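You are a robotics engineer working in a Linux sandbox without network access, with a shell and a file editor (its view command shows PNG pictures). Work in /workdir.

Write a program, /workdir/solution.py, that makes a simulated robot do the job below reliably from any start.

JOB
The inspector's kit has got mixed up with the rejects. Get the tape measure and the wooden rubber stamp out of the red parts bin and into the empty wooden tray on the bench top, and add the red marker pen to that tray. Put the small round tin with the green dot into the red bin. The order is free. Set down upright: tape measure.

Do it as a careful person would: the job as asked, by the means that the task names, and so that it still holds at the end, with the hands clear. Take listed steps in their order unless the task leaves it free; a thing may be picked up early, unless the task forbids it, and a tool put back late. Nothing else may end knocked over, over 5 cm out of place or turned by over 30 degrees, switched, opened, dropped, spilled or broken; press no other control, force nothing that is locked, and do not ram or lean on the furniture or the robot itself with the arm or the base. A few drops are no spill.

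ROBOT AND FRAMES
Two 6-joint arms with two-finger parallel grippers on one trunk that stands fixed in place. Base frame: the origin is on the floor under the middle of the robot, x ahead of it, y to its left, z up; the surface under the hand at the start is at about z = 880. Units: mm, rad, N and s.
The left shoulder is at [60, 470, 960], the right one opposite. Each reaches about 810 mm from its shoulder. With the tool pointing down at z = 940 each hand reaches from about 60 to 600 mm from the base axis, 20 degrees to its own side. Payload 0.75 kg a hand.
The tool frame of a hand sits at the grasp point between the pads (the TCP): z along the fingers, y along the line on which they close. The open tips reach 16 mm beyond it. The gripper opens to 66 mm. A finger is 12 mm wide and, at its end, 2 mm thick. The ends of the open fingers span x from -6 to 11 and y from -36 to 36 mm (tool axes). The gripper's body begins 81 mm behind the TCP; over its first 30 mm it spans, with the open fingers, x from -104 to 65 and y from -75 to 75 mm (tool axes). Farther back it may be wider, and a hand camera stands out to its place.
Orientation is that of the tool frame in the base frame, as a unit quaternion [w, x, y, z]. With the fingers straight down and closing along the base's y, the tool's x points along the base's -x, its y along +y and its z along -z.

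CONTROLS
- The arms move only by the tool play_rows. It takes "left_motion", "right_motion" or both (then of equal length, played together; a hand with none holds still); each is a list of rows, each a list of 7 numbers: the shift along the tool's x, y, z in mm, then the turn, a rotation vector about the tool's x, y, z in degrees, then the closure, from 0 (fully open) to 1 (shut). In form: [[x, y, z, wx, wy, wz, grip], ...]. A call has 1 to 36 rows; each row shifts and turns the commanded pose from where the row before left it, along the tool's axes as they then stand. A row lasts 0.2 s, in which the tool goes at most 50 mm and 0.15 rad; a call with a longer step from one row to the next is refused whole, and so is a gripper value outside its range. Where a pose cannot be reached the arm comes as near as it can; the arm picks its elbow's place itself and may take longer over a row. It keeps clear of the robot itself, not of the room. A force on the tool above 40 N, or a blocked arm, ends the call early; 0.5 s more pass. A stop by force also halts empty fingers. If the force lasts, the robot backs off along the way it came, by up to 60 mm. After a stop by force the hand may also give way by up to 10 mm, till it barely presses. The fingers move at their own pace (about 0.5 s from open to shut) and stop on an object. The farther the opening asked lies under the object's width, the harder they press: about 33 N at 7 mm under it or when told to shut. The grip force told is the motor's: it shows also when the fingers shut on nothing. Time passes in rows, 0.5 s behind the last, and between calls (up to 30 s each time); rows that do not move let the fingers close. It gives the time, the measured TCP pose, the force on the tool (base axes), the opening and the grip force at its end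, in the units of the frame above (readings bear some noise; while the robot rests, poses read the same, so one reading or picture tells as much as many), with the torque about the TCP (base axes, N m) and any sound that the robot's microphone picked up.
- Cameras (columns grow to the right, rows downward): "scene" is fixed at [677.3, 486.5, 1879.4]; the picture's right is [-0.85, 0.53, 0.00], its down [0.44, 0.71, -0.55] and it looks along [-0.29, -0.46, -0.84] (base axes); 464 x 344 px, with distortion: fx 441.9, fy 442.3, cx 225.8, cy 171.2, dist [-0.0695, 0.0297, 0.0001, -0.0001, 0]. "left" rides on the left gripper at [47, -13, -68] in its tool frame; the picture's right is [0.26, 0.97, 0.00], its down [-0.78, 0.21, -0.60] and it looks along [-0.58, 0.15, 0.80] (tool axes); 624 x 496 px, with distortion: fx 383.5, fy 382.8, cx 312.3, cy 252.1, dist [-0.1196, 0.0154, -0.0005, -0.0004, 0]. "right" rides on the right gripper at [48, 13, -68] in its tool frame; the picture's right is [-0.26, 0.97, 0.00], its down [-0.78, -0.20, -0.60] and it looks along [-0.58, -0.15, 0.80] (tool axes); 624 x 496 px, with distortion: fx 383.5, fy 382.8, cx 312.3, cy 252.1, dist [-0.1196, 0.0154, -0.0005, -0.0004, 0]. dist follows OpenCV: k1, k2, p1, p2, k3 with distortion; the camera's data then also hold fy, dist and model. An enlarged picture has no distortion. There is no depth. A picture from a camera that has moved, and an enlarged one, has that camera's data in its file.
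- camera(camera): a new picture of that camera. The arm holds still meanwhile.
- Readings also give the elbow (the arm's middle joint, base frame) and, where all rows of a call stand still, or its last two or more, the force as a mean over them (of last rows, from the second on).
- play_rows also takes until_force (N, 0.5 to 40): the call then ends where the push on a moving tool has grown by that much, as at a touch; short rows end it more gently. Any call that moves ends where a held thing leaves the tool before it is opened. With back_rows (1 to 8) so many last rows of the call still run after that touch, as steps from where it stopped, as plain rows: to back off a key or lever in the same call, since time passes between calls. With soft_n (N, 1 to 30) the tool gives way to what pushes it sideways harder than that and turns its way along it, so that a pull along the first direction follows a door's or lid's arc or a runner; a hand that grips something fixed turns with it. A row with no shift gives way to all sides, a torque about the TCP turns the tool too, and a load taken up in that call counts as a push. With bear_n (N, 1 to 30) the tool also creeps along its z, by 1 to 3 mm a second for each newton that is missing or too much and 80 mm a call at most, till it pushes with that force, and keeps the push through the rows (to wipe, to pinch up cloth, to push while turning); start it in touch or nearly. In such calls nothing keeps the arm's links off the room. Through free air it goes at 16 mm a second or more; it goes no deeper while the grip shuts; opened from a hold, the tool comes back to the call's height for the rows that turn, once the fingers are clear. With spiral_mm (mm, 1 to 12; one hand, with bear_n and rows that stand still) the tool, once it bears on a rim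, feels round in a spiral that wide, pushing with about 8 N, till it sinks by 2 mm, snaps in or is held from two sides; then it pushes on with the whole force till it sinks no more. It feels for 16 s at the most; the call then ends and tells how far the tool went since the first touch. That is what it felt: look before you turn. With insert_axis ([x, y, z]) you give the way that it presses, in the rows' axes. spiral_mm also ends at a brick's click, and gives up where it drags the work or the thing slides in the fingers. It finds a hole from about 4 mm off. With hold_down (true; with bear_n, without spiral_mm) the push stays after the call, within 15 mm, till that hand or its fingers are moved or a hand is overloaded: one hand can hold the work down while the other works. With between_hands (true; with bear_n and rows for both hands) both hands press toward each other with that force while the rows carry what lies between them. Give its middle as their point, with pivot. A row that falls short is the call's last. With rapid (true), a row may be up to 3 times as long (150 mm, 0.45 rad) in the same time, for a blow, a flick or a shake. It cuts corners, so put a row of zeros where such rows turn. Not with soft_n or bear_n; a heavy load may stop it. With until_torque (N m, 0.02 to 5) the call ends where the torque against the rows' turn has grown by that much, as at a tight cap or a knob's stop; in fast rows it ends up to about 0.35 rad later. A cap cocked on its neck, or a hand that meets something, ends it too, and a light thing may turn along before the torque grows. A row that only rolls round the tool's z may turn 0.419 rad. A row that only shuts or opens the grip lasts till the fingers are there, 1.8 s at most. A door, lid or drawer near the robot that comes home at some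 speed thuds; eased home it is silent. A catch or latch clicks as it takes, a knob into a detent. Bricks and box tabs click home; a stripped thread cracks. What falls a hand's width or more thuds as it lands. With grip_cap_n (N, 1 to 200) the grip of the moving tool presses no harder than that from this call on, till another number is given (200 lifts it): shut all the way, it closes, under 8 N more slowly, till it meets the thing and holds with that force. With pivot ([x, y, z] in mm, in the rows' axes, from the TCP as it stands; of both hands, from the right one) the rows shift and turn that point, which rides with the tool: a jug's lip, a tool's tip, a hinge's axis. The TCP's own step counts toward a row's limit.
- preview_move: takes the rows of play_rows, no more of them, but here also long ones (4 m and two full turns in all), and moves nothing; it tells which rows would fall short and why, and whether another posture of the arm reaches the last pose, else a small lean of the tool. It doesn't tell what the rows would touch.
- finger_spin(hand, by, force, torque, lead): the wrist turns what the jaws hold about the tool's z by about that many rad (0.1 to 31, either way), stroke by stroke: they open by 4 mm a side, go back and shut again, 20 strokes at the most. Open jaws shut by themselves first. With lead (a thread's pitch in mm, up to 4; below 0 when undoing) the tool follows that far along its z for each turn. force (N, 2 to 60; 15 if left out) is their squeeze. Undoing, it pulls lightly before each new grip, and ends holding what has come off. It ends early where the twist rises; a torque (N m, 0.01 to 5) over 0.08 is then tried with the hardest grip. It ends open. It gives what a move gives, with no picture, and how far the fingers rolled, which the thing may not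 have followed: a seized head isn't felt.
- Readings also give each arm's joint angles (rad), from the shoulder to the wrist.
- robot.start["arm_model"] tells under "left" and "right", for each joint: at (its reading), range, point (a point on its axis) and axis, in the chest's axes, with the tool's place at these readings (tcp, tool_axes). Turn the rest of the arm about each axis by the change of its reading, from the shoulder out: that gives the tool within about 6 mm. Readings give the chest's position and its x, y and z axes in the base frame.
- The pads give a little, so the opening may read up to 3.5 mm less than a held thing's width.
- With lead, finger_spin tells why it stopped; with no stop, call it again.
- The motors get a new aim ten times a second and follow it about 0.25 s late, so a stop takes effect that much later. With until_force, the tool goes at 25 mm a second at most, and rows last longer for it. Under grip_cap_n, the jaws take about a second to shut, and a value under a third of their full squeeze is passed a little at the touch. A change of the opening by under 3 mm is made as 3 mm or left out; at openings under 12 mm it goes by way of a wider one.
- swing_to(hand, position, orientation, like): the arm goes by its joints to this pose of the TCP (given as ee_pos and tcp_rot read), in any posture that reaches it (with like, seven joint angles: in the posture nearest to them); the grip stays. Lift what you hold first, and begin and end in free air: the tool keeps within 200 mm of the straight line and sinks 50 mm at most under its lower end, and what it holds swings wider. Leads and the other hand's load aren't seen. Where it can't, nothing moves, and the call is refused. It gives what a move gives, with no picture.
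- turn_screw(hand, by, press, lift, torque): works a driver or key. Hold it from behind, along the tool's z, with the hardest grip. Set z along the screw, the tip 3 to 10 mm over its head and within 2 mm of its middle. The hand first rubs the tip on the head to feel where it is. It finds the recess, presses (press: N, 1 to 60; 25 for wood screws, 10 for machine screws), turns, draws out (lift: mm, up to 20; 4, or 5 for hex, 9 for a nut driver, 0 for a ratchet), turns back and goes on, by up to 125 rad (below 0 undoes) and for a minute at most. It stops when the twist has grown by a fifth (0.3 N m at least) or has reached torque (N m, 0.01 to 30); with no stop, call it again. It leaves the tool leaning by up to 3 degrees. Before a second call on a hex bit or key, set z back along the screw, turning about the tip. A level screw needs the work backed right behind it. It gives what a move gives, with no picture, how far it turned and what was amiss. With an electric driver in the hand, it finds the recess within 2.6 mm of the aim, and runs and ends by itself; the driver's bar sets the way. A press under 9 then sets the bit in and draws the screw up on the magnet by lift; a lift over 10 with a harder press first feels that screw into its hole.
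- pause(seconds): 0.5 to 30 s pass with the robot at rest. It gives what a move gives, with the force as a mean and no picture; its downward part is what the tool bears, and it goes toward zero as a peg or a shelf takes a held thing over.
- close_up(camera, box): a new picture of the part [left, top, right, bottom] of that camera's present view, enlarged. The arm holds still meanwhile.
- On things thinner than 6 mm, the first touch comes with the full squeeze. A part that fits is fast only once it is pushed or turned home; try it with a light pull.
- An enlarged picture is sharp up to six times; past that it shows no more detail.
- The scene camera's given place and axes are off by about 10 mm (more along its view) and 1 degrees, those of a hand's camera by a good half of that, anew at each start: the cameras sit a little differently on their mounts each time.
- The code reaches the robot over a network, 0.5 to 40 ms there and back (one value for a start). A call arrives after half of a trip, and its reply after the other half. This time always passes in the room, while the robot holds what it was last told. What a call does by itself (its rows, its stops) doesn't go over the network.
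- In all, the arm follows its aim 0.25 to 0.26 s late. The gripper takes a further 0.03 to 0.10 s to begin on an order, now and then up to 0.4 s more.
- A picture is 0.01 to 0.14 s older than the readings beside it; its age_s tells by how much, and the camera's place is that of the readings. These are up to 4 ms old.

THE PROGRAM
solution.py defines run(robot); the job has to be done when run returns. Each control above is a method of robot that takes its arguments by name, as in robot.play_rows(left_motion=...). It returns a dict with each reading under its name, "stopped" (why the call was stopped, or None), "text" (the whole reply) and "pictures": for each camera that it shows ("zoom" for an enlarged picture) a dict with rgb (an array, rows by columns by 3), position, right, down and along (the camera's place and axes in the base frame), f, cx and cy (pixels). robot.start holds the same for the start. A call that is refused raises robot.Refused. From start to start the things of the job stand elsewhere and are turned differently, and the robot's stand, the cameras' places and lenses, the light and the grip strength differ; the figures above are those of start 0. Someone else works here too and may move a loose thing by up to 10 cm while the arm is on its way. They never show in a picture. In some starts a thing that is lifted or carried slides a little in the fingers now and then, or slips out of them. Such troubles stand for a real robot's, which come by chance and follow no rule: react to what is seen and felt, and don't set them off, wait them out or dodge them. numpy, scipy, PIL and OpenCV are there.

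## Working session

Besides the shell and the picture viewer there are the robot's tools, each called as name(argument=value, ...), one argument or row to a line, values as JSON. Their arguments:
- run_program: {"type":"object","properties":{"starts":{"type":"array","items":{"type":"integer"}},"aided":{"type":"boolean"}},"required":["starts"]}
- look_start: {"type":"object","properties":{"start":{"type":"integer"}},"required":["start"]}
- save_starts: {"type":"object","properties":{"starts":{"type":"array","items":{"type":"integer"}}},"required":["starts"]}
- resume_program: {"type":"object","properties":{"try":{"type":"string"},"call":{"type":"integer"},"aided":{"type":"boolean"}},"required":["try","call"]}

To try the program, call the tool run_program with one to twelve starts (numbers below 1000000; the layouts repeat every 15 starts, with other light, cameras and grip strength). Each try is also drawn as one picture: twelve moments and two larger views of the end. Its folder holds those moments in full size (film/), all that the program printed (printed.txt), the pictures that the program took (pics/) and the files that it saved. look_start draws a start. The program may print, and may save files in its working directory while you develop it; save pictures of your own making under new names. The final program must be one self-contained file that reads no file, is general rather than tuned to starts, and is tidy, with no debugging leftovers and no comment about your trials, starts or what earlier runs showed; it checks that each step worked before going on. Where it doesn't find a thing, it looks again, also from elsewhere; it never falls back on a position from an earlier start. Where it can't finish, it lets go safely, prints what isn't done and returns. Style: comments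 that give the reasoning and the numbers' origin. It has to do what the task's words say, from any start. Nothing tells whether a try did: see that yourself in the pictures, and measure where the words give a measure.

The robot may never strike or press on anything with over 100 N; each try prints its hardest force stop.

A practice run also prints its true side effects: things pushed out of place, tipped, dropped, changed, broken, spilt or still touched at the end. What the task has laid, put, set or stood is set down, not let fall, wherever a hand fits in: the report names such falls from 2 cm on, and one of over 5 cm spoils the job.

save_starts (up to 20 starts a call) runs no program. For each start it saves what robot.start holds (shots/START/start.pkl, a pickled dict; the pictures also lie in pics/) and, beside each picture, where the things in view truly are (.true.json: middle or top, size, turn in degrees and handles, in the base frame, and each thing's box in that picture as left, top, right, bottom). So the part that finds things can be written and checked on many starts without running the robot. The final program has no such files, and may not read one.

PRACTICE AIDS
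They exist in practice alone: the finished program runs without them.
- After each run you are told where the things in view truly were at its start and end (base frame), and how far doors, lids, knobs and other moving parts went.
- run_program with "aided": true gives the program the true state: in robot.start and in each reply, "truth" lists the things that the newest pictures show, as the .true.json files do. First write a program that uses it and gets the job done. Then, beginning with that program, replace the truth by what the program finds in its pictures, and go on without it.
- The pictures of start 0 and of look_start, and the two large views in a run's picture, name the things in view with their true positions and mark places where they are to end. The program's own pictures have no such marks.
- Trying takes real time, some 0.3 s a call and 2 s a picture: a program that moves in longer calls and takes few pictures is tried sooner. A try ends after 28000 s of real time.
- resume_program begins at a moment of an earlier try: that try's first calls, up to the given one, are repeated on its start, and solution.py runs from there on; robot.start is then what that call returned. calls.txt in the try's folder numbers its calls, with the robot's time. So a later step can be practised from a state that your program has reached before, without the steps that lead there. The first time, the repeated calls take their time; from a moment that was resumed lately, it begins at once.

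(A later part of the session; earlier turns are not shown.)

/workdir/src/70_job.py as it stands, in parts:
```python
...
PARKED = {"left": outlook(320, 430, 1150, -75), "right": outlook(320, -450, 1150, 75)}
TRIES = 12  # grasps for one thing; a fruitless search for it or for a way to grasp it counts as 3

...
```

```bash
cd /workdir; cat src/10_head.py; cat src/50_plan.py
```

```text
"""Sort the inspector's kit: tape measure, stamp and marker into the tray, tin into the bin.

The arms read their own pose some degrees off and the cameras sit loosely, so the program
first calibrates itself: each hand camera against its own fingers, and each arm against the
outlines of the bin and the tray. Things are found by fitting their shapes to colour maps.
Every pick and set-down is planned with a model of the hand, checked by a picture and by the
finger gap, and planned anew from fresh pictures whenever the scene is not as expected.

Units are mm, rad and N; poses are 4 x 4 matrices in the base frame.
"""
from collections import Counter, namedtuple
from copy import copy
from functools import cached_property, reduce

import cv2
import numpy as np
from scipy.spatial import ConvexHull
from scipy.spatial.transform import Rotation

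BENCH_Z = 880.0  # given with the job; what is left of it goes into each arm's calibration
HANDS = ("left", "right")


# ---------------------------------------------------------------------------------- geometry

def rot(vector):
    return Rotation.from_rotvec(vector).as_matrix()


def rotvec(matrix):
    return Rotation.from_matrix(matrix).as_rotvec()


def about(axis, angle):
    """Turn(s) about the x (0), y (1) or z (2) axis."""
    i, j = (axis + 1) % 3, (axis + 2) % 3
    turn = np.zeros(np.shape(angle) + (3, 3))
    turn[..., axis, axis] = 1
    turn[..., i, i] = turn[..., j, j] = np.cos(angle)
    turn[..., j, i] = np.sin(angle)
    turn[..., i, j] = -np.sin(angle)
    return turn


def pose(turn=np.eye(3), place=(0, 0, 0)):
    """Pose(s) from turn(s) and place(s), which are broadcast against each other."""
    result = np.zeros(np.broadcast_shapes(np.shape(turn)[:-2], np.shape(place)[:-1]) + (4, 4))
    result[..., :3, :3], result[..., :3, 3], result[..., 3, 3] = turn, place, 1
    return result


def flat_pose(x, y, z, yaw):
    return pose(about(2, yaw), np.stack(np.broadcast_arrays(x, y, z), -1))


def raised(poses, height):
    return flat_pose(0, 0, height, 0) @ poses


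def apply(poses, points):
    return points @ np.swapaxes(poses[..., :3, :3], -1, -2) + poses[..., None, :3, 3]


def inv(poses):
    return np.linalg.inv(poses)


def yaw_of(poses):
    return np.arctan2(poses[..., 1, 0], poses[..., 0, 0])


def distance(a, b):
    return np.linalg.norm(a[..., :3, 3] - b[..., :3, 3], axis=-1)


def angle_between(a, b):
    return np.linalg.norm(rotvec(a[:3, :3].T @ b[:3, :3]))


def combinations(*axes):
    """Every combination of the axes' values, as one flat array for each axis."""
    return [a.ravel() for a in np.meshgrid(*axes, indexing="ij")]


def ramp(value, low, high):
    return np.clip((value - low) / (high - low), 0, 1)


class Solid:
    """A convex body, with the colour that it shows in pictures."""

    def __init__(self, corners, colour=None):
        self.hull = ConvexHull(np.asarray(corners, float))
        self.corners = self.hull.points[self.hull.vertices]
        self.planes = np.unique(self.hull.equations.round(4), axis=0)
        self.colour = colour

    def gap(self, points):
        """Distance of points from the body: below 0 inside, on the safe side near edges."""
        return (points @ self.planes[:, :3].T + self.planes[:, 3]).max(-1)

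    def skin(self, count):
        """Points spread evenly over the surface (steps of the plastic number's powers)."""
        faces = self.hull.points[self.hull.simplices]
        a, b = faces[:, 1] - faces[:, 0], faces[:, 2] - faces[:, 0]
        area = np.cumsum(np.linalg.norm(np.cross(a, b), axis=1))
        k = np.arange(count) + 0.5
        i = np.searchsorted(area, k / count * area[-1])
        uv = k[:, None] * [0.7548777, 0.5698403] % 1
        uv = np.where(uv.sum(1, keepdims=True) > 1, 1 - uv, uv)
        return faces[i, 0] + uv[:, :1] * a[i] + uv[:, 1:] * b[i]

    def shell(self, spacing):
        """Corners and surface points, about that far apart."""
        return np.vstack([self.corners, self.skin(int(self.hull.area / spacing ** 2))])


def box(xs, ys, zs):
    return np.stack(combinations(xs, ys, zs), 1)


def circle(radius, count=16):
    angle = np.arange(count) * 2 * np.pi / count
    return radius * np.c_[np.cos(angle), np.sin(angle)]


def lathe(*profile):
    """Corners of a body turned about z, from (radius, z) pairs."""
    return np.array([[x, y, z] for radius, z in profile for x, y in circle(radius)])


def slab(outline, ys):
    """Corners of an outline in the x-z plane, drawn out along y."""
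    return np.array([[x, y, z] for x, z in outline for y in ys])


# ---------------------------------------------------------------------------------- planning

ALL_ROUND, LENGTHWISE = np.radians(np.arange(0, 360, 15)), np.array([0, np.pi])
LEANS = np.radians(np.arange(-45, 30, 5))  # beyond +25 degrees the thing is out of the picture
# A thing's width between the pads, and the opening for coming down on it. The holds are poses on
# it, at the pads' middle and with y along the closing line; each has a cost. With a run-up, the
# fingers come down farther from the thing's middle by that share, and then move in.
Grip = namedtuple("Grip", "width opening holds costs run_up")


def plain_grip(width, opening, turns, costs_by_place):
    holds = [flat_pose(*place, turns) for place in costs_by_place]
    costs = np.repeat(list(costs_by_place.values()), len(turns))
    return Grip(width, opening, np.concatenate(holds), costs, 0.0)


# Tall things are held above their middle, so that they hang upright, but deep enough to stay in
# the fingers if they slide. On flat ones the tips stay some 3 mm off the ground.
GRIPS = {
    "tape": plain_grip(32.0, 58.0, LENGTHWISE, {(0, 0, 35): 0, (0, 0, 39): 4, (0, 0, 49): 60}),
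    "stamp": plain_grip(25.5, 50.0, ALL_ROUND, {(0, 0, 46): 0, (0, 0, 52): 10, (0, 0, 58): 14}),
    "pen": plain_grip(16.0, 44.0, LENGTHWISE, {(3, 0, 8): 0, (-25, 0, 8): 4, (35, 0, 8): 4}),
    "tin": plain_grip(52.0, FULL_GAP, ALL_ROUND, {(0, 0, 7.5): 0}),
}
# On its side the tape measure is wider than the hand opens. It is taken across a chord 17 mm
# from its middle, at the top or at either end, where the rim slants by 21 degrees at the most.
CHORD_GRIP = Grip(62.5, FULL_GAP, np.concatenate([
    pose(about(1, angle), MIDDLES["tape"]) @ flat_pose(0, 0, 17, LENGTHWISE + np.pi / 2)
    for angle in np.radians([0, 107, -107])]), np.zeros(6), 0.6)
# The pads touch a standing stamp's knob from beside its neck too, but not a lying one's.
KNOB_GRIP = plain_grip(25.5, 50.0, ALL_ROUND, {(0, 0, 60): 0})
SLIDES = {"tape": 28.0, "stamp": 28.0, "pen": 12.0, "tin": 12.0}  # any more and it is let go
# They are searched for in this order: the tape measure's black case could pass for the stamp.
GOALS = {"pen": "tray", "tape": "tray", "stamp": "tray", "tin": "bin"}
# The flat pen goes in before the tall things stand in the way, and the bin is empty when the tin
# comes. Within a stage the order is planned.
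STAGES = (("pen",), ("tape", "stamp"), ("tin",))
# Preferred spots in the containers (y toward the left arm), which leave room for the others.
SPOTS = {"pen": (0, -38), "tape": (0, 28), "stamp": (0, 28), "tin": (0, 0)}
LENGTH = np.arange(-90, 91, 12.0)  # places along a container
LEAST_ROOM = 3.0  # the calibrated hand is within about 2 mm of its aim
HOVER = 55.0  # above a grasp, this keeps the tips over every thing's top
RUN_IN = 20.0  # a descent this long has every joint moving against its friction
RELAY_COST = 12.0  # a second grasp is as bad as having only 7 mm of room
Move = namedtuple("Move", "cost name hand grip grasp spot")


def grip_for(name, frame):
    fallen = {"tape": CHORD_GRIP, "stamp": KNOB_GRIP} if frame[2, 2] < 0.9 else {}
    return fallen.get(name, GRIPS[name])


def release_gap(grip):
    return min(grip.width + 16, FULL_GAP)


def run_up(name, grip, grasps):
    """Where the hand comes down for these grasps, in the thing's frame as they are."""
    outward = apply(grasps, PAD[None])[..., 0, :] - MIDDLES[name]
    return pose(place=grip.run_up * outward) @ grasps


def crowding(room):
    """The cost of passing this near to something: it begins at 16 mm and is steep under 9."""
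    cost = (np.maximum(16 - room, 0) / 4) ** 2 + np.maximum(9 - room, 0) ** 2
    return np.where(room < LEAST_ROOM, np.inf, cost)


def strain(hand, tools):
    """A cost that keeps the arm off its limits and the fingers near the vertical."""
    q, reach = inverse(hand, tools)
    cost = (3 * (1 + tools[..., 2, 2]) + (np.maximum(reach - 560, 0) / 17) ** 2
            + (np.maximum(330 - reach, 0) / 30) ** 2 + (np.maximum(0.8 - q[..., 4], 0) / 0.2) ** 2
            + (np.maximum(np.abs(q[..., 5]) - 2.5, 0) / 0.3) ** 2 + 0.05 * np.abs(q[..., 5]))
    return np.where(reachable(hand, tools), cost, np.inf)


def nearer_hand(frame):
    return "left" if frame[1, 3] > 0 else "right"


def upright(frame):
    return pose(place=frame[:3, 3])


def stance_for(name, frame):
    """A thing as it rests in this pose, but along x and with its middle over the origin."""
    turn = about(2, -yaw_of(frame)) @ frame[:3, :3]
    lowest = (CORNERS[name] @ turn.T)[:, 2].min()
    return pose(turn, -np.r_[(turn @ MIDDLES[name])[:2], lowest])


class Planner:
    """Chooses grasps, set-downs and ways for moving one thing among all the others."""

    CELL, ORIGIN, SIZE = 2.5, np.array([140.0, -680.0, BENCH_Z]), (224, 544, 152)

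    def __init__(self, world, name=None):
        """Fills a grid over the bench with the distance to the nearest obstacle, up to 30 mm.
        Floors are left out, as fingertips and things are meant to come close to them."""
        self.world, self.name = world, name
        self.field = np.full(self.SIZE, 30, np.float32)
        obstacles = [(frame, solid) for other, frame in world.last_poses.items()
                     if other != name for solid in SHAPES[other][other in LANDMARKS:]]
        if world.anchor is not None:
            obstacles += [(world.anchor, solid) for solid in EQUIPMENT]
        for frame, solid in obstacles:
            corners = apply(frame, solid.corners)
            low, high = self.cell(corners.min(0) - 30), self.cell(corners.max(0) + 30) + 1
            x, y, z = np.ix_(*(start + self.CELL * np.arange(a, b)
                               for start, a, b in zip(self.ORIGIN, low, high)))
            gap = reduce(np.maximum, (np.float32(a * x + b * y) + np.float32(c * z + d)
                                      for a, b, c, d in solid.planes @ inv(frame)))
            part = self.field[tuple(map(slice, low, high))]
            np.minimum(part, gap, out=part)

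    def cell(self, points):
        cells = ((points - self.ORIGIN) / self.CELL + 0.5).astype(np.int32)
        return np.clip(cells, 0, np.array(self.SIZE) - 1)

    def room(self, frames, points):
        """For each frame, how far the points that ride with it stay from all obstacles."""
        return np.concatenate([
            self.field[tuple(self.cell(apply(batch, points)).T)].min(0)
            for batch in np.split(frames, range(200, len(frames), 200))])

    def hand_room(self, tools, grip, gap):
        """The hand's room on its way straight down to the poses, and while it shuts there."""
        rooms = [self.room(raised(tools, height), hand_points(gap)) for height in (0, 25, 50)]
        rooms += [self.room(tools, finger_points(between))
                  for between in np.arange(grip.width, gap, 12)]
        above_floors = apply(tools, HAND_BODY)[..., 2].min(-1) - BENCH_Z - FLOORS["tray"]
        return np.min(rooms + [above_floors], axis=0)

    def grasp_room(self, frame, grip, grasps):
        """The hand's room for taking the thing from a pose by these grasps."""
        stations = [grasps, run_up(self.name, grip, grasps)][:2 if grip.run_up else 1]
        return np.min([self.hand_room(frame @ at, grip, grip.opening) for at in stations], axis=0)

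    def grasps(self, frame, grip):
        """Tool poses that shut the fingers level on the thing, by hold and lean, and costs."""
        holds = (frame @ grip.holds)[:, None]
        yaws = np.arctan2(-holds[..., 0, 1], holds[..., 1, 1])
        tools = pointing_down(holds[..., :3, 3], yaws, LEANS) @ pose(place=-PAD)
        costs = np.where(np.abs(holds[..., 2, 1]) < 0.05, grip.costs[:, None], np.inf)
        for tried in self.world.tried:  # glare or a blind spot would spoil a like try again
            same_lean = np.abs(tools[..., 2, 0] - tried[2, 0]) < 0.2
            same_turn = tools[..., :3, 1] @ tried[:3, 1] > 0.9
            costs = costs + (distance(tools, tried) < 30) * (4 * same_lean + 4 * same_turn)
        return tools, costs

    def container_spots(self, frame, band=LENGTH):
        """Poses inside its container for the thing taken from a pose, with their costs."""
        goal = GOALS[self.name]
        container = self.world.last_poses[goal]
        if (SHOULDER["left"] - container[:3, 3]) @ container[:3, 1] < 0:
            container = container @ flat_pose(0, 0, 0, np.pi)
        x, y, yaw = combinations(band, np.arange(-48, 49, 8), ALL_ROUND)
        stance = stance_for(self.name, upright(frame) if self.name == "tape" else frame)
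        local = flat_pose(x, y, FLOORS[goal], yaw) @ stance
        inside = (np.abs(apply(local, CORNERS[self.name])[..., :2]) < INSIDE[goal]).all((1, 2))
        spots = container @ local
        cost = np.linalg.norm((np.c_[x, y] - SPOTS[self.name]) * [1, 2], axis=1) / 40
        cost += np.sin(yaw) ** 2 * {"pen": 10, "tape": 3, "stamp": 1, "tin": 0}[self.name]
        # Along a single rib of the tray a thing may lean, which the tape measure must not.
        cost[np.abs(np.cos(yaw)) < 0.3] += {"tape": np.inf, "stamp": 8}.get(self.name, 0)
        # The tray may overhang the bench, and must not be pressed down out there.
        inside &= (inv(self.world.anchor) @ spots)[:, 0, 3] > BENCH_FRONT + 15
        return spots[inside], cost[inside]

    def bench_spots(self, frame, hands):
        """Poses on the open bench, with costs that keep them near these arms and off the edge."""
        x, y, yaw = combinations(np.arange(BENCH_FRONT + 35, 100, 15), np.arange(-450, 300, 15),
                                 ALL_ROUND[::2])
        local = flat_pose(x, y, 0, yaw) @ stance_for(self.name, frame)
        margin = apply(local, CORNERS[self.name])[..., 0].min(1) - BENCH_FRONT
        spots = self.world.anchor @ local
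        far = np.max([distance(spots, pose(place=SHOULDER[hand])) for hand in hands], axis=0)
        free = (margin > 15) & (far < (660 if len(hands) > 1 else 450))
        free[free] = [self.world.container_of(self.name, spot) is None for spot in spots[free]]
        cost = np.maximum(far - 560, 0) / 20 + (np.maximum(60 - margin, 0) / 16) ** 2
        if grip_for(self.name, frame) is CHORD_GRIP:  # a hand will lean in from its top
            to_foot = np.arctan2(-spots[:, 1, 2], -spots[:, 0, 2])
            cost += 10 * (1 - np.cos(to_foot))
            for lean in np.radians([25, 45]):
                tools = pointing_down((spots @ CHORD_GRIP.holds[0])[:, :3, 3], to_foot, lean)
                cost[free] += crowding(self.room(tools[free], hand_points(FULL_GAP)[::4]))
        elif self.name in ("tape", "pen"):  # a hand leans along their length
            cost += 4 * np.cos(yaw_of(spots)) ** 2
        return spots[free], (cost + distance(spots, frame) / 200)[free]

    def best_set_down(self, hand, frame, grip, grasps, costs, spots, spot_costs):
        """The cheapest pair of a grasp and a spot, as (cost, grasp, spot). A long roll of the
        wrist between the two poses costs too, as it swings the thing over in a leaning hand."""
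        spot_costs = spot_costs + crowding(np.min(
            [self.room(raised(spots, height), SHELLS[self.name]) for height in (0, 60)], axis=0))
        spots, spot_costs = spots[spot_costs < np.inf], spot_costs[spot_costs < np.inf]
        i, j = combinations(np.flatnonzero(costs < np.inf), np.arange(len(spots)))
        tools = spots[j] @ grasps[i]
        roll = inverse(hand, tools)[0][:, 5] - inverse(hand, frame @ grasps)[0][i, 5]
        base = costs[i] + spot_costs[j] + strain(hand, tools) + roll ** 2 * (1.02 + tools[:, 2, 2])
        bound = base.copy()
        fit = bound < np.inf
        bound[fit] += crowding(self.room(tools[fit], HAND_BODY[::30]))  # quick and too lenient
        order, best = np.argsort(bound), (np.inf, None, None)
        for batch in np.split(order, range(50, len(order), 50)):
            if not len(batch) or bound[batch[0]] >= best[0]:
                break
            total = base[batch] + crowding(self.hand_room(tools[batch], grip, release_gap(grip)))
            if total.min() < best[0]:
                k = batch[total.argmin()]
                best = total.min(), grasps[i[k]], spots[j[k]]
        return best

    def best_move(self, frame, spots, spot_costs, grip=None):
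        """The hand, the grasp and the spot that serve best to move the thing from a pose."""
        grip = grip or grip_for(self.name, frame)
        moves = [Move(np.inf, self.name, None, grip, None, None)]
        tools, hold_costs = self.grasps(frame, grip)
        grasps = inv(frame) @ tools
        for hand in HANDS:
            costs = hold_costs + strain(hand, tools)
            fit = costs < np.inf
            if fit.any():
                costs[fit] += crowding(self.grasp_room(frame, grip, grasps[fit]))
                enough = {"tin": 1, "stamp": 4}.get(self.name)  # of the holds on a round thing
                costs[costs > np.sort(costs, axis=0)[:enough][-1]] = np.inf
                cost, grasp, spot = self.best_set_down(
                    hand, frame, grip, grasps.reshape(-1, 4, 4), costs.ravel(), spots, spot_costs)
                moves.append(Move(cost, self.name, hand, grip, grasp, spot))
        return min(moves, key=lambda move: move.cost)

    @cached_property
    def relays(self):
        """The best moves to the open bench: to where the other hand can take the thing over, and
        to where the same hand can grip it anew at another lean."""
        frame = self.world.poses[self.name]
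        return [self.best_move(frame, *self.bench_spots(frame, hands))
                for hands in (HANDS, [nearer_hand(frame)])]

    def best_route(self, homes):
        """The cost and the moves that take the thing to one of these spots, with their costs,
        directly or by way of the bench."""
        frame = self.world.poses[self.name]
        direct = self.best_move(frame, *homes)
        cost, route = direct.cost, [direct]
        for first in self.relays if cost > RELAY_COST else []:
            if first.cost + RELAY_COST < cost:
                second = self.best_move(first.spot, *homes)
                if first.cost + RELAY_COST + second.cost < cost:
                    cost, route = first.cost + RELAY_COST + second.cost, [first, second]
        return cost, route

    def best_way_home(self, band=LENGTH):
        return self.best_route(self.container_spots(self.world.poses[self.name], band))

    def best_drag(self):
        """The move that slides the lying tape measure, under the shut fingertips, to where the
        hand has the most room for a chord grip. The tips are aimed 8 mm too low, so that the soft
        arm presses with some 10 N, and they hold better than the ground does."""
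        frame, hand = self.world.poses["tape"], hand_points(FULL_GAP)[::4]
        x, y = combinations(*[np.arange(-48, 49, 6)] * 2)
        spots, halfway = (flat_pose(x * share, y * share, 0, 0) @ frame for share in (1, 0.5))
        grasps = inv(frame) @ self.grasps(frame, CHORD_GRIP)[0][:, LEANS > -0.1].reshape(-1, 4, 4)
        rooms = [np.minimum(self.room(spots @ grasp, hand), self.room(spots @ entry, hand))
                 for grasp, entry in zip(grasps, run_up("tape", CHORD_GRIP, grasps))]
        costs = 3 * crowding(np.max(rooms, axis=0)) + np.hypot(x, y) / 20
        costs[self.room(halfway, SHELLS["tape"]) < -2] = np.inf
        on_top = flat_pose(*middle_of("tape", frame) + [0, 0, 12], ALL_ROUND)
        tips = Grip(0.0, 0.0, inv(frame) @ on_top, np.zeros(len(on_top)), 0.0)
        return self.best_move(frame, spots, costs, tips)

    def way(self, hand, start, end, body, load):
        """The legs from start to end: up, across and down, as low as leaves 22 mm of room.
        Body and load are points in the tool frame; the load may hang lower than it should."""
        best, lowest = (-np.inf, None), max(start[2, 3], end[2, 3])
        for extra, pull in zip(*combinations(np.arange(0, max(1210 - lowest, 1), 15), (0, 100))):
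            up, down = (shaft(hand, tool, lowest + extra - tool[2, 3]) for tool in (start, end))
            across = path_between(hand, up[-1], down[-1])
            if pull:  # a bow toward the robot, away from the tall equipment
                via = within_reach(hand, pose(place=(-pull, 0, 0)) @ across[len(across) // 2])
                across = path_between(hand, up[-1], via) + path_between(hand, via, down[-1])
            tools = np.array(up[-1:] + across)
            room = self.room(tools, body).min()
            if len(load):
                room = min(room, self.room(tools, load).min(),
                           self.room(raised(tools, -SLIDES[self.name]), load).min() + 12)
            if room > best[0]:
                best = room, (up, across, down[::-1])
            if room >= 22:
                break
        return best[1]


def next_move(world, names):
    """The first move of the cheapest plan for these things; None if none can be moved. Only a
    small part of the tray may be in an arm's reach, and the first thing must not block it for
    the second, so each order is tried with the first thing in each quarter of the tray."""
    plans = []
    for first in names:
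        others = [name for name in names if name != first]
        planner = Planner(world, first)
        for band in np.split(LENGTH, 4 if others else 1):
            plans.append((*planner.best_way_home(band), others))
    best = (np.inf, None)
    for cost, route, others in sorted(plans, key=lambda plan: plan[0]):
        if cost < best[0]:
            supposed = world.supposing(route[0].name, route[-1].spot)
            cost += sum(min(Planner(supposed, name).best_way_home()[0], 1000) for name in others)
            best = min(best, (cost, route[0]), key=lambda plan: plan[0])
    return best[1]


def rescue_move(world):
    """The next move for a tape measure that lies on its side, if there is one. It is stood up on
    the bench by a hand that takes it at a lean and rolls half round. From close quarters it is
    first taken out as it lies, and before that slid off the walls if the fingers need room."""
    frame = world.poses["tape"]
    if grip_for("tape", frame) is not CHORD_GRIP:
        return None
    planner = Planner(world, "tape")
    cost, route = planner.best_route(planner.bench_spots(upright(frame), [nearer_hand(frame)]))
    if cost > 5 * RELAY_COST:
        drag = planner.best_drag()
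        if drag.cost < cost and distance(drag.spot, frame) > 10:
            return drag
    return route[0] if cost < np.inf else None
```

```bash
cd /workdir; sed -n '/^\[116\]/,/^\[133\]/p' runs/037_start244/trace.txt | cut -c1-200 | head -60; sed -n '/^\[168\] ===/,/^\[185\]/p' runs/037_start244/trace.txt | cut -c1-200 | head -70
```

```text
[116] look left [ 414.9  -85.3 1020.3] yaw100 lean-36 side-2 gap 66.0 n=1 med=0.00 bin [425.7  64.7] -0 tray [ 413.8 -116.7] 9
[116]    sight pen [ 424.9 -137.7  898. ] -171 tilt 0 q2.51 s1.00 
[116]    sight stamp [420.1 -94.  928. ] -3 tilt 0 q1.43 s1.00 
[116] === PICK tape left cost 11 z35 spot [343.8 -95.  889. ]
[117] move left [ 414.9  -85.3 1050.3] yaw100 lean-39 side-4 err [-0.3 -0.6 -2.3] 0.2deg calls 1 gap 66.0 F [ 11. -16.   1.]
[118] move left [ 392.7  223.2 1050.3] yaw94 lean-45 side-0 err [-1.4  0.9  0.6] 0.7deg calls 1 gap 66.0 F [13. -6.  1.]
[119] move left [392.7 223.2 974.9] yaw94 lean-45 side0 err [ 0.  -0.6  0.1] 0.3deg calls 1 gap 66.0 F [1. 1. 5.]
[120] look left [392.2 223.3 974.6] yaw94 lean-45 side0 gap 66.0 n=1 med=0.00 bin [426.   64.5] -0 tray [ 414.  -116.7] 9
[120]    sight tape [397.5 213.6 913.5] -88 tilt 0 q1.90 s1.00 
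[121] opening left 58.0 -> 58.0 0.0
[122] move left [397.  224.2 933.9] yaw92 lean-45 side0 err [0.7 0.3 1.2] 0.4deg calls 1 gap 58.0 F [ 2. -1.  7.]
[123] move left [397.  224.2 919.9] yaw92 lean-45 side0 err [ 1.   1.6 -0.4] 0.4deg calls 1 gap 58.0 F [2. 0. 6.]
[124] look left [398.2 225.7 919.2] yaw93 lean-45 side-0 gap 58.0 n=1 med=0.00 bin [425.5  64.6] -0 tray [ 413.8 -116.6] 9
[124]    sight tape [398.5 214.1 913.5] -89 tilt 0 q1.88 s0.99 
[125]    TRUTH tape [392.0, 218.0, 913.0] -88.0 0 880.0
[125] opening left 0 -> 31.8 24.4
[126]    TRUTH tape [390.0, 219.0, 933.0] -88.0 0 899.0 | held-model [-7.  4.  1.] tilt 1 gap 31.8
[126] move left [398.2 225.  943.9] yaw93 lean-45 side-0 err [-1.9  0.3 -5.7] 0.7deg calls 1 gap 31.8 F [  1.  -0. -12.]
[126] === PUT left
[127] STOPPED stopped in row 6 (left hand): the held thing left the tool; the commanded pose is now the measured one
[127]    TRUTH tape [440.0, 226.0, 896.0] -94.0 90 880.0 | held-model [  44.   11. -116.] tilt 0 gap 0.0
[127] SETBACK reach the tape measure slipped out of the fingers
[128] opening left 16.0 -> 16.0 0.1
[129] move left [ 395.8  225.3 1083.8] yaw93 lean-45 side0 err [-2.8 -0.3  5.5] 0.6deg calls 1 gap 16.0 F [ 1. -0. -8.]
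[130] opening left 66.0 -> 66.0 0.0
[131] move left [ 392.8  225.5 1135. ] yaw93 lean-46 side-0 err [-0.5 -0.2  0.4] 0.2deg calls 1 gap 66.0 F [-0. -1. -8.]
[132] move left [ 316.2  234.5 1135. ] yaw0 lean0 side0 err [-0.7 -1.5  1. ] 0.5deg calls 1 gap 66.0 F [ -9.  10. -10.]
[133] look left [ 315.1  233.4 1135.7] yaw-0 lean0 side-0 gap 66.0 n=1 med=0.00 bin [425.4  64.5] -0 tray [ 413.6 -116.6] 9
[168] === PICK tape left cost 6 z50 spot [381.8 231.1 880. ]
[170] move left [317.5 227.4 971.8] yaw-179 lean-35 side0 err [ 1.3  0.4 -0.1] 0.6deg calls 2 gap 66.0 F [  8. -12.   0.]
[171] move left [317.5 227.4 959.2] yaw-179 lean-35 side-0 err [ 0.  -0.3  0.7] 0.1deg calls 1 gap 66.0 F [ 0. -2.  7.]
[172] look left [317.1 227.8 959.4] yaw-179 lean-35 side0 gap 66.0 n=1 med=0.00 bin [425.   65.4] -0 tray [ 413.1 -116. ] 9
[172]    sight tape [352.8 230.8 897.5] 90 tilt 90 q1.70 s1.00 
[173] opening left 66.0 -> 66.0 0.1
[174] move left [316.  230.9 918.2] yaw180 lean-35 side-0 err [0.8 0.2 0.8] 0.4deg calls 1 gap 66.0 F [-0. -2.  7.]
[175] move left [316.  230.9 904.2] yaw180 lean-35 side-0 err [0.5 0.7 0. ] 0.3deg calls 1 gap 66.0 F [-1. -2.  7.]
[176]    TRUTH tape [349.0, 235.0, 896.0] 90.0 90 880.0
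[176] move left [326.2 230.9 904.2] yaw180 lean-35 side-0 err [-0.9  0.4 -0.8] 0.5deg calls 1 gap 66.0 F [-7.  7.  1.]
[177] look left [325.2 231.3 903.4] yaw179 lean-35 side-0 gap 66.0 n=1 med=0.00 bin [425.   65.4] -0 tray [ 413.1 -116. ] 9
[177]    sight tape [355.3 231.1 897.5] 92 tilt 90 q1.75 s0.87 
[178]    TRUTH tape [350.0, 236.0, 896.0] 90.0 90 880.0
[178] opening left 0 -> 63.2 23.7
[179] STOPPED stopped in row 5 (left hand): the held thing left the tool; the commanded pose is now the measured one
[179]    TRUTH tape [359.0, 234.0, 896.0] 109.0 90 880.0 | held-model [  6.   3. -25.] tilt 90 gap 0.0
[179] SETBACK reach the tape measure slipped out of the fingers
[180] opening left 16.0 -> 16.0 0.1
[181] move left [326.6 231.3 992.4] yaw-180 lean-35 side0 err [-2.3  0.8 -2.2] 0.9deg calls 1 gap 16.0 F [ 2. -0. -9.]
[182] opening left 66.0 -> 66.0 0.1
[183] move left [ 324.5  232.  1135. ] yaw-180 lean-34 side0 err [0.1 0.2 1.1] 0.2deg calls 1 gap 66.0 F [ -5.  10. -10.]
[184] move left [ 306.7  251.6 1135. ] yaw0 lean0 side0 err [-0.4 -0.3  0.6] 0.3deg calls 1 gap 66.0 F [-10.  10. -12.]
[185] look left [ 306.3  251.4 1135.6] yaw-0 lean-0 side0 gap 66.0 n=1 med=0.00 bin [425.2  65.2] -0 tray [ 413. -116.] 9
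```

```bash
cd /workdir; cp -r src src_v7; sed -i 's/^TRIES = 12 /TRIES = 18 /' src/70_job.py; cat mk.sh; ./mk.sh final; wc solution.py; python3 -m py_compile solution.py && echo ok; grep -n -i "trace\|truth\|debug\|pickle\|open(\|imwrite\|\.save\|trial\|earlier run\|start [0-9]\|print(" solution.py; python3 -m pyflakes solution.py 2>&1 | head
```

```text
#!/bin/bash
cd /workdir; if [ "$1" = final ]; then cat src/*.py > solution.py; else cat src/*.py dev/trace.py > solution.py; fi; python3 -m py_compile solution.py && wc -l solution.py
1785 solution.py
 1785 11129 90042 solution.py
ok
1765:                print(setback)
1776:                print(setback)
1785:            print(f"Not done: the {LABELS[name]} was not seen in its place in the {goal}.")
python3.13: No module named pyflakes
```

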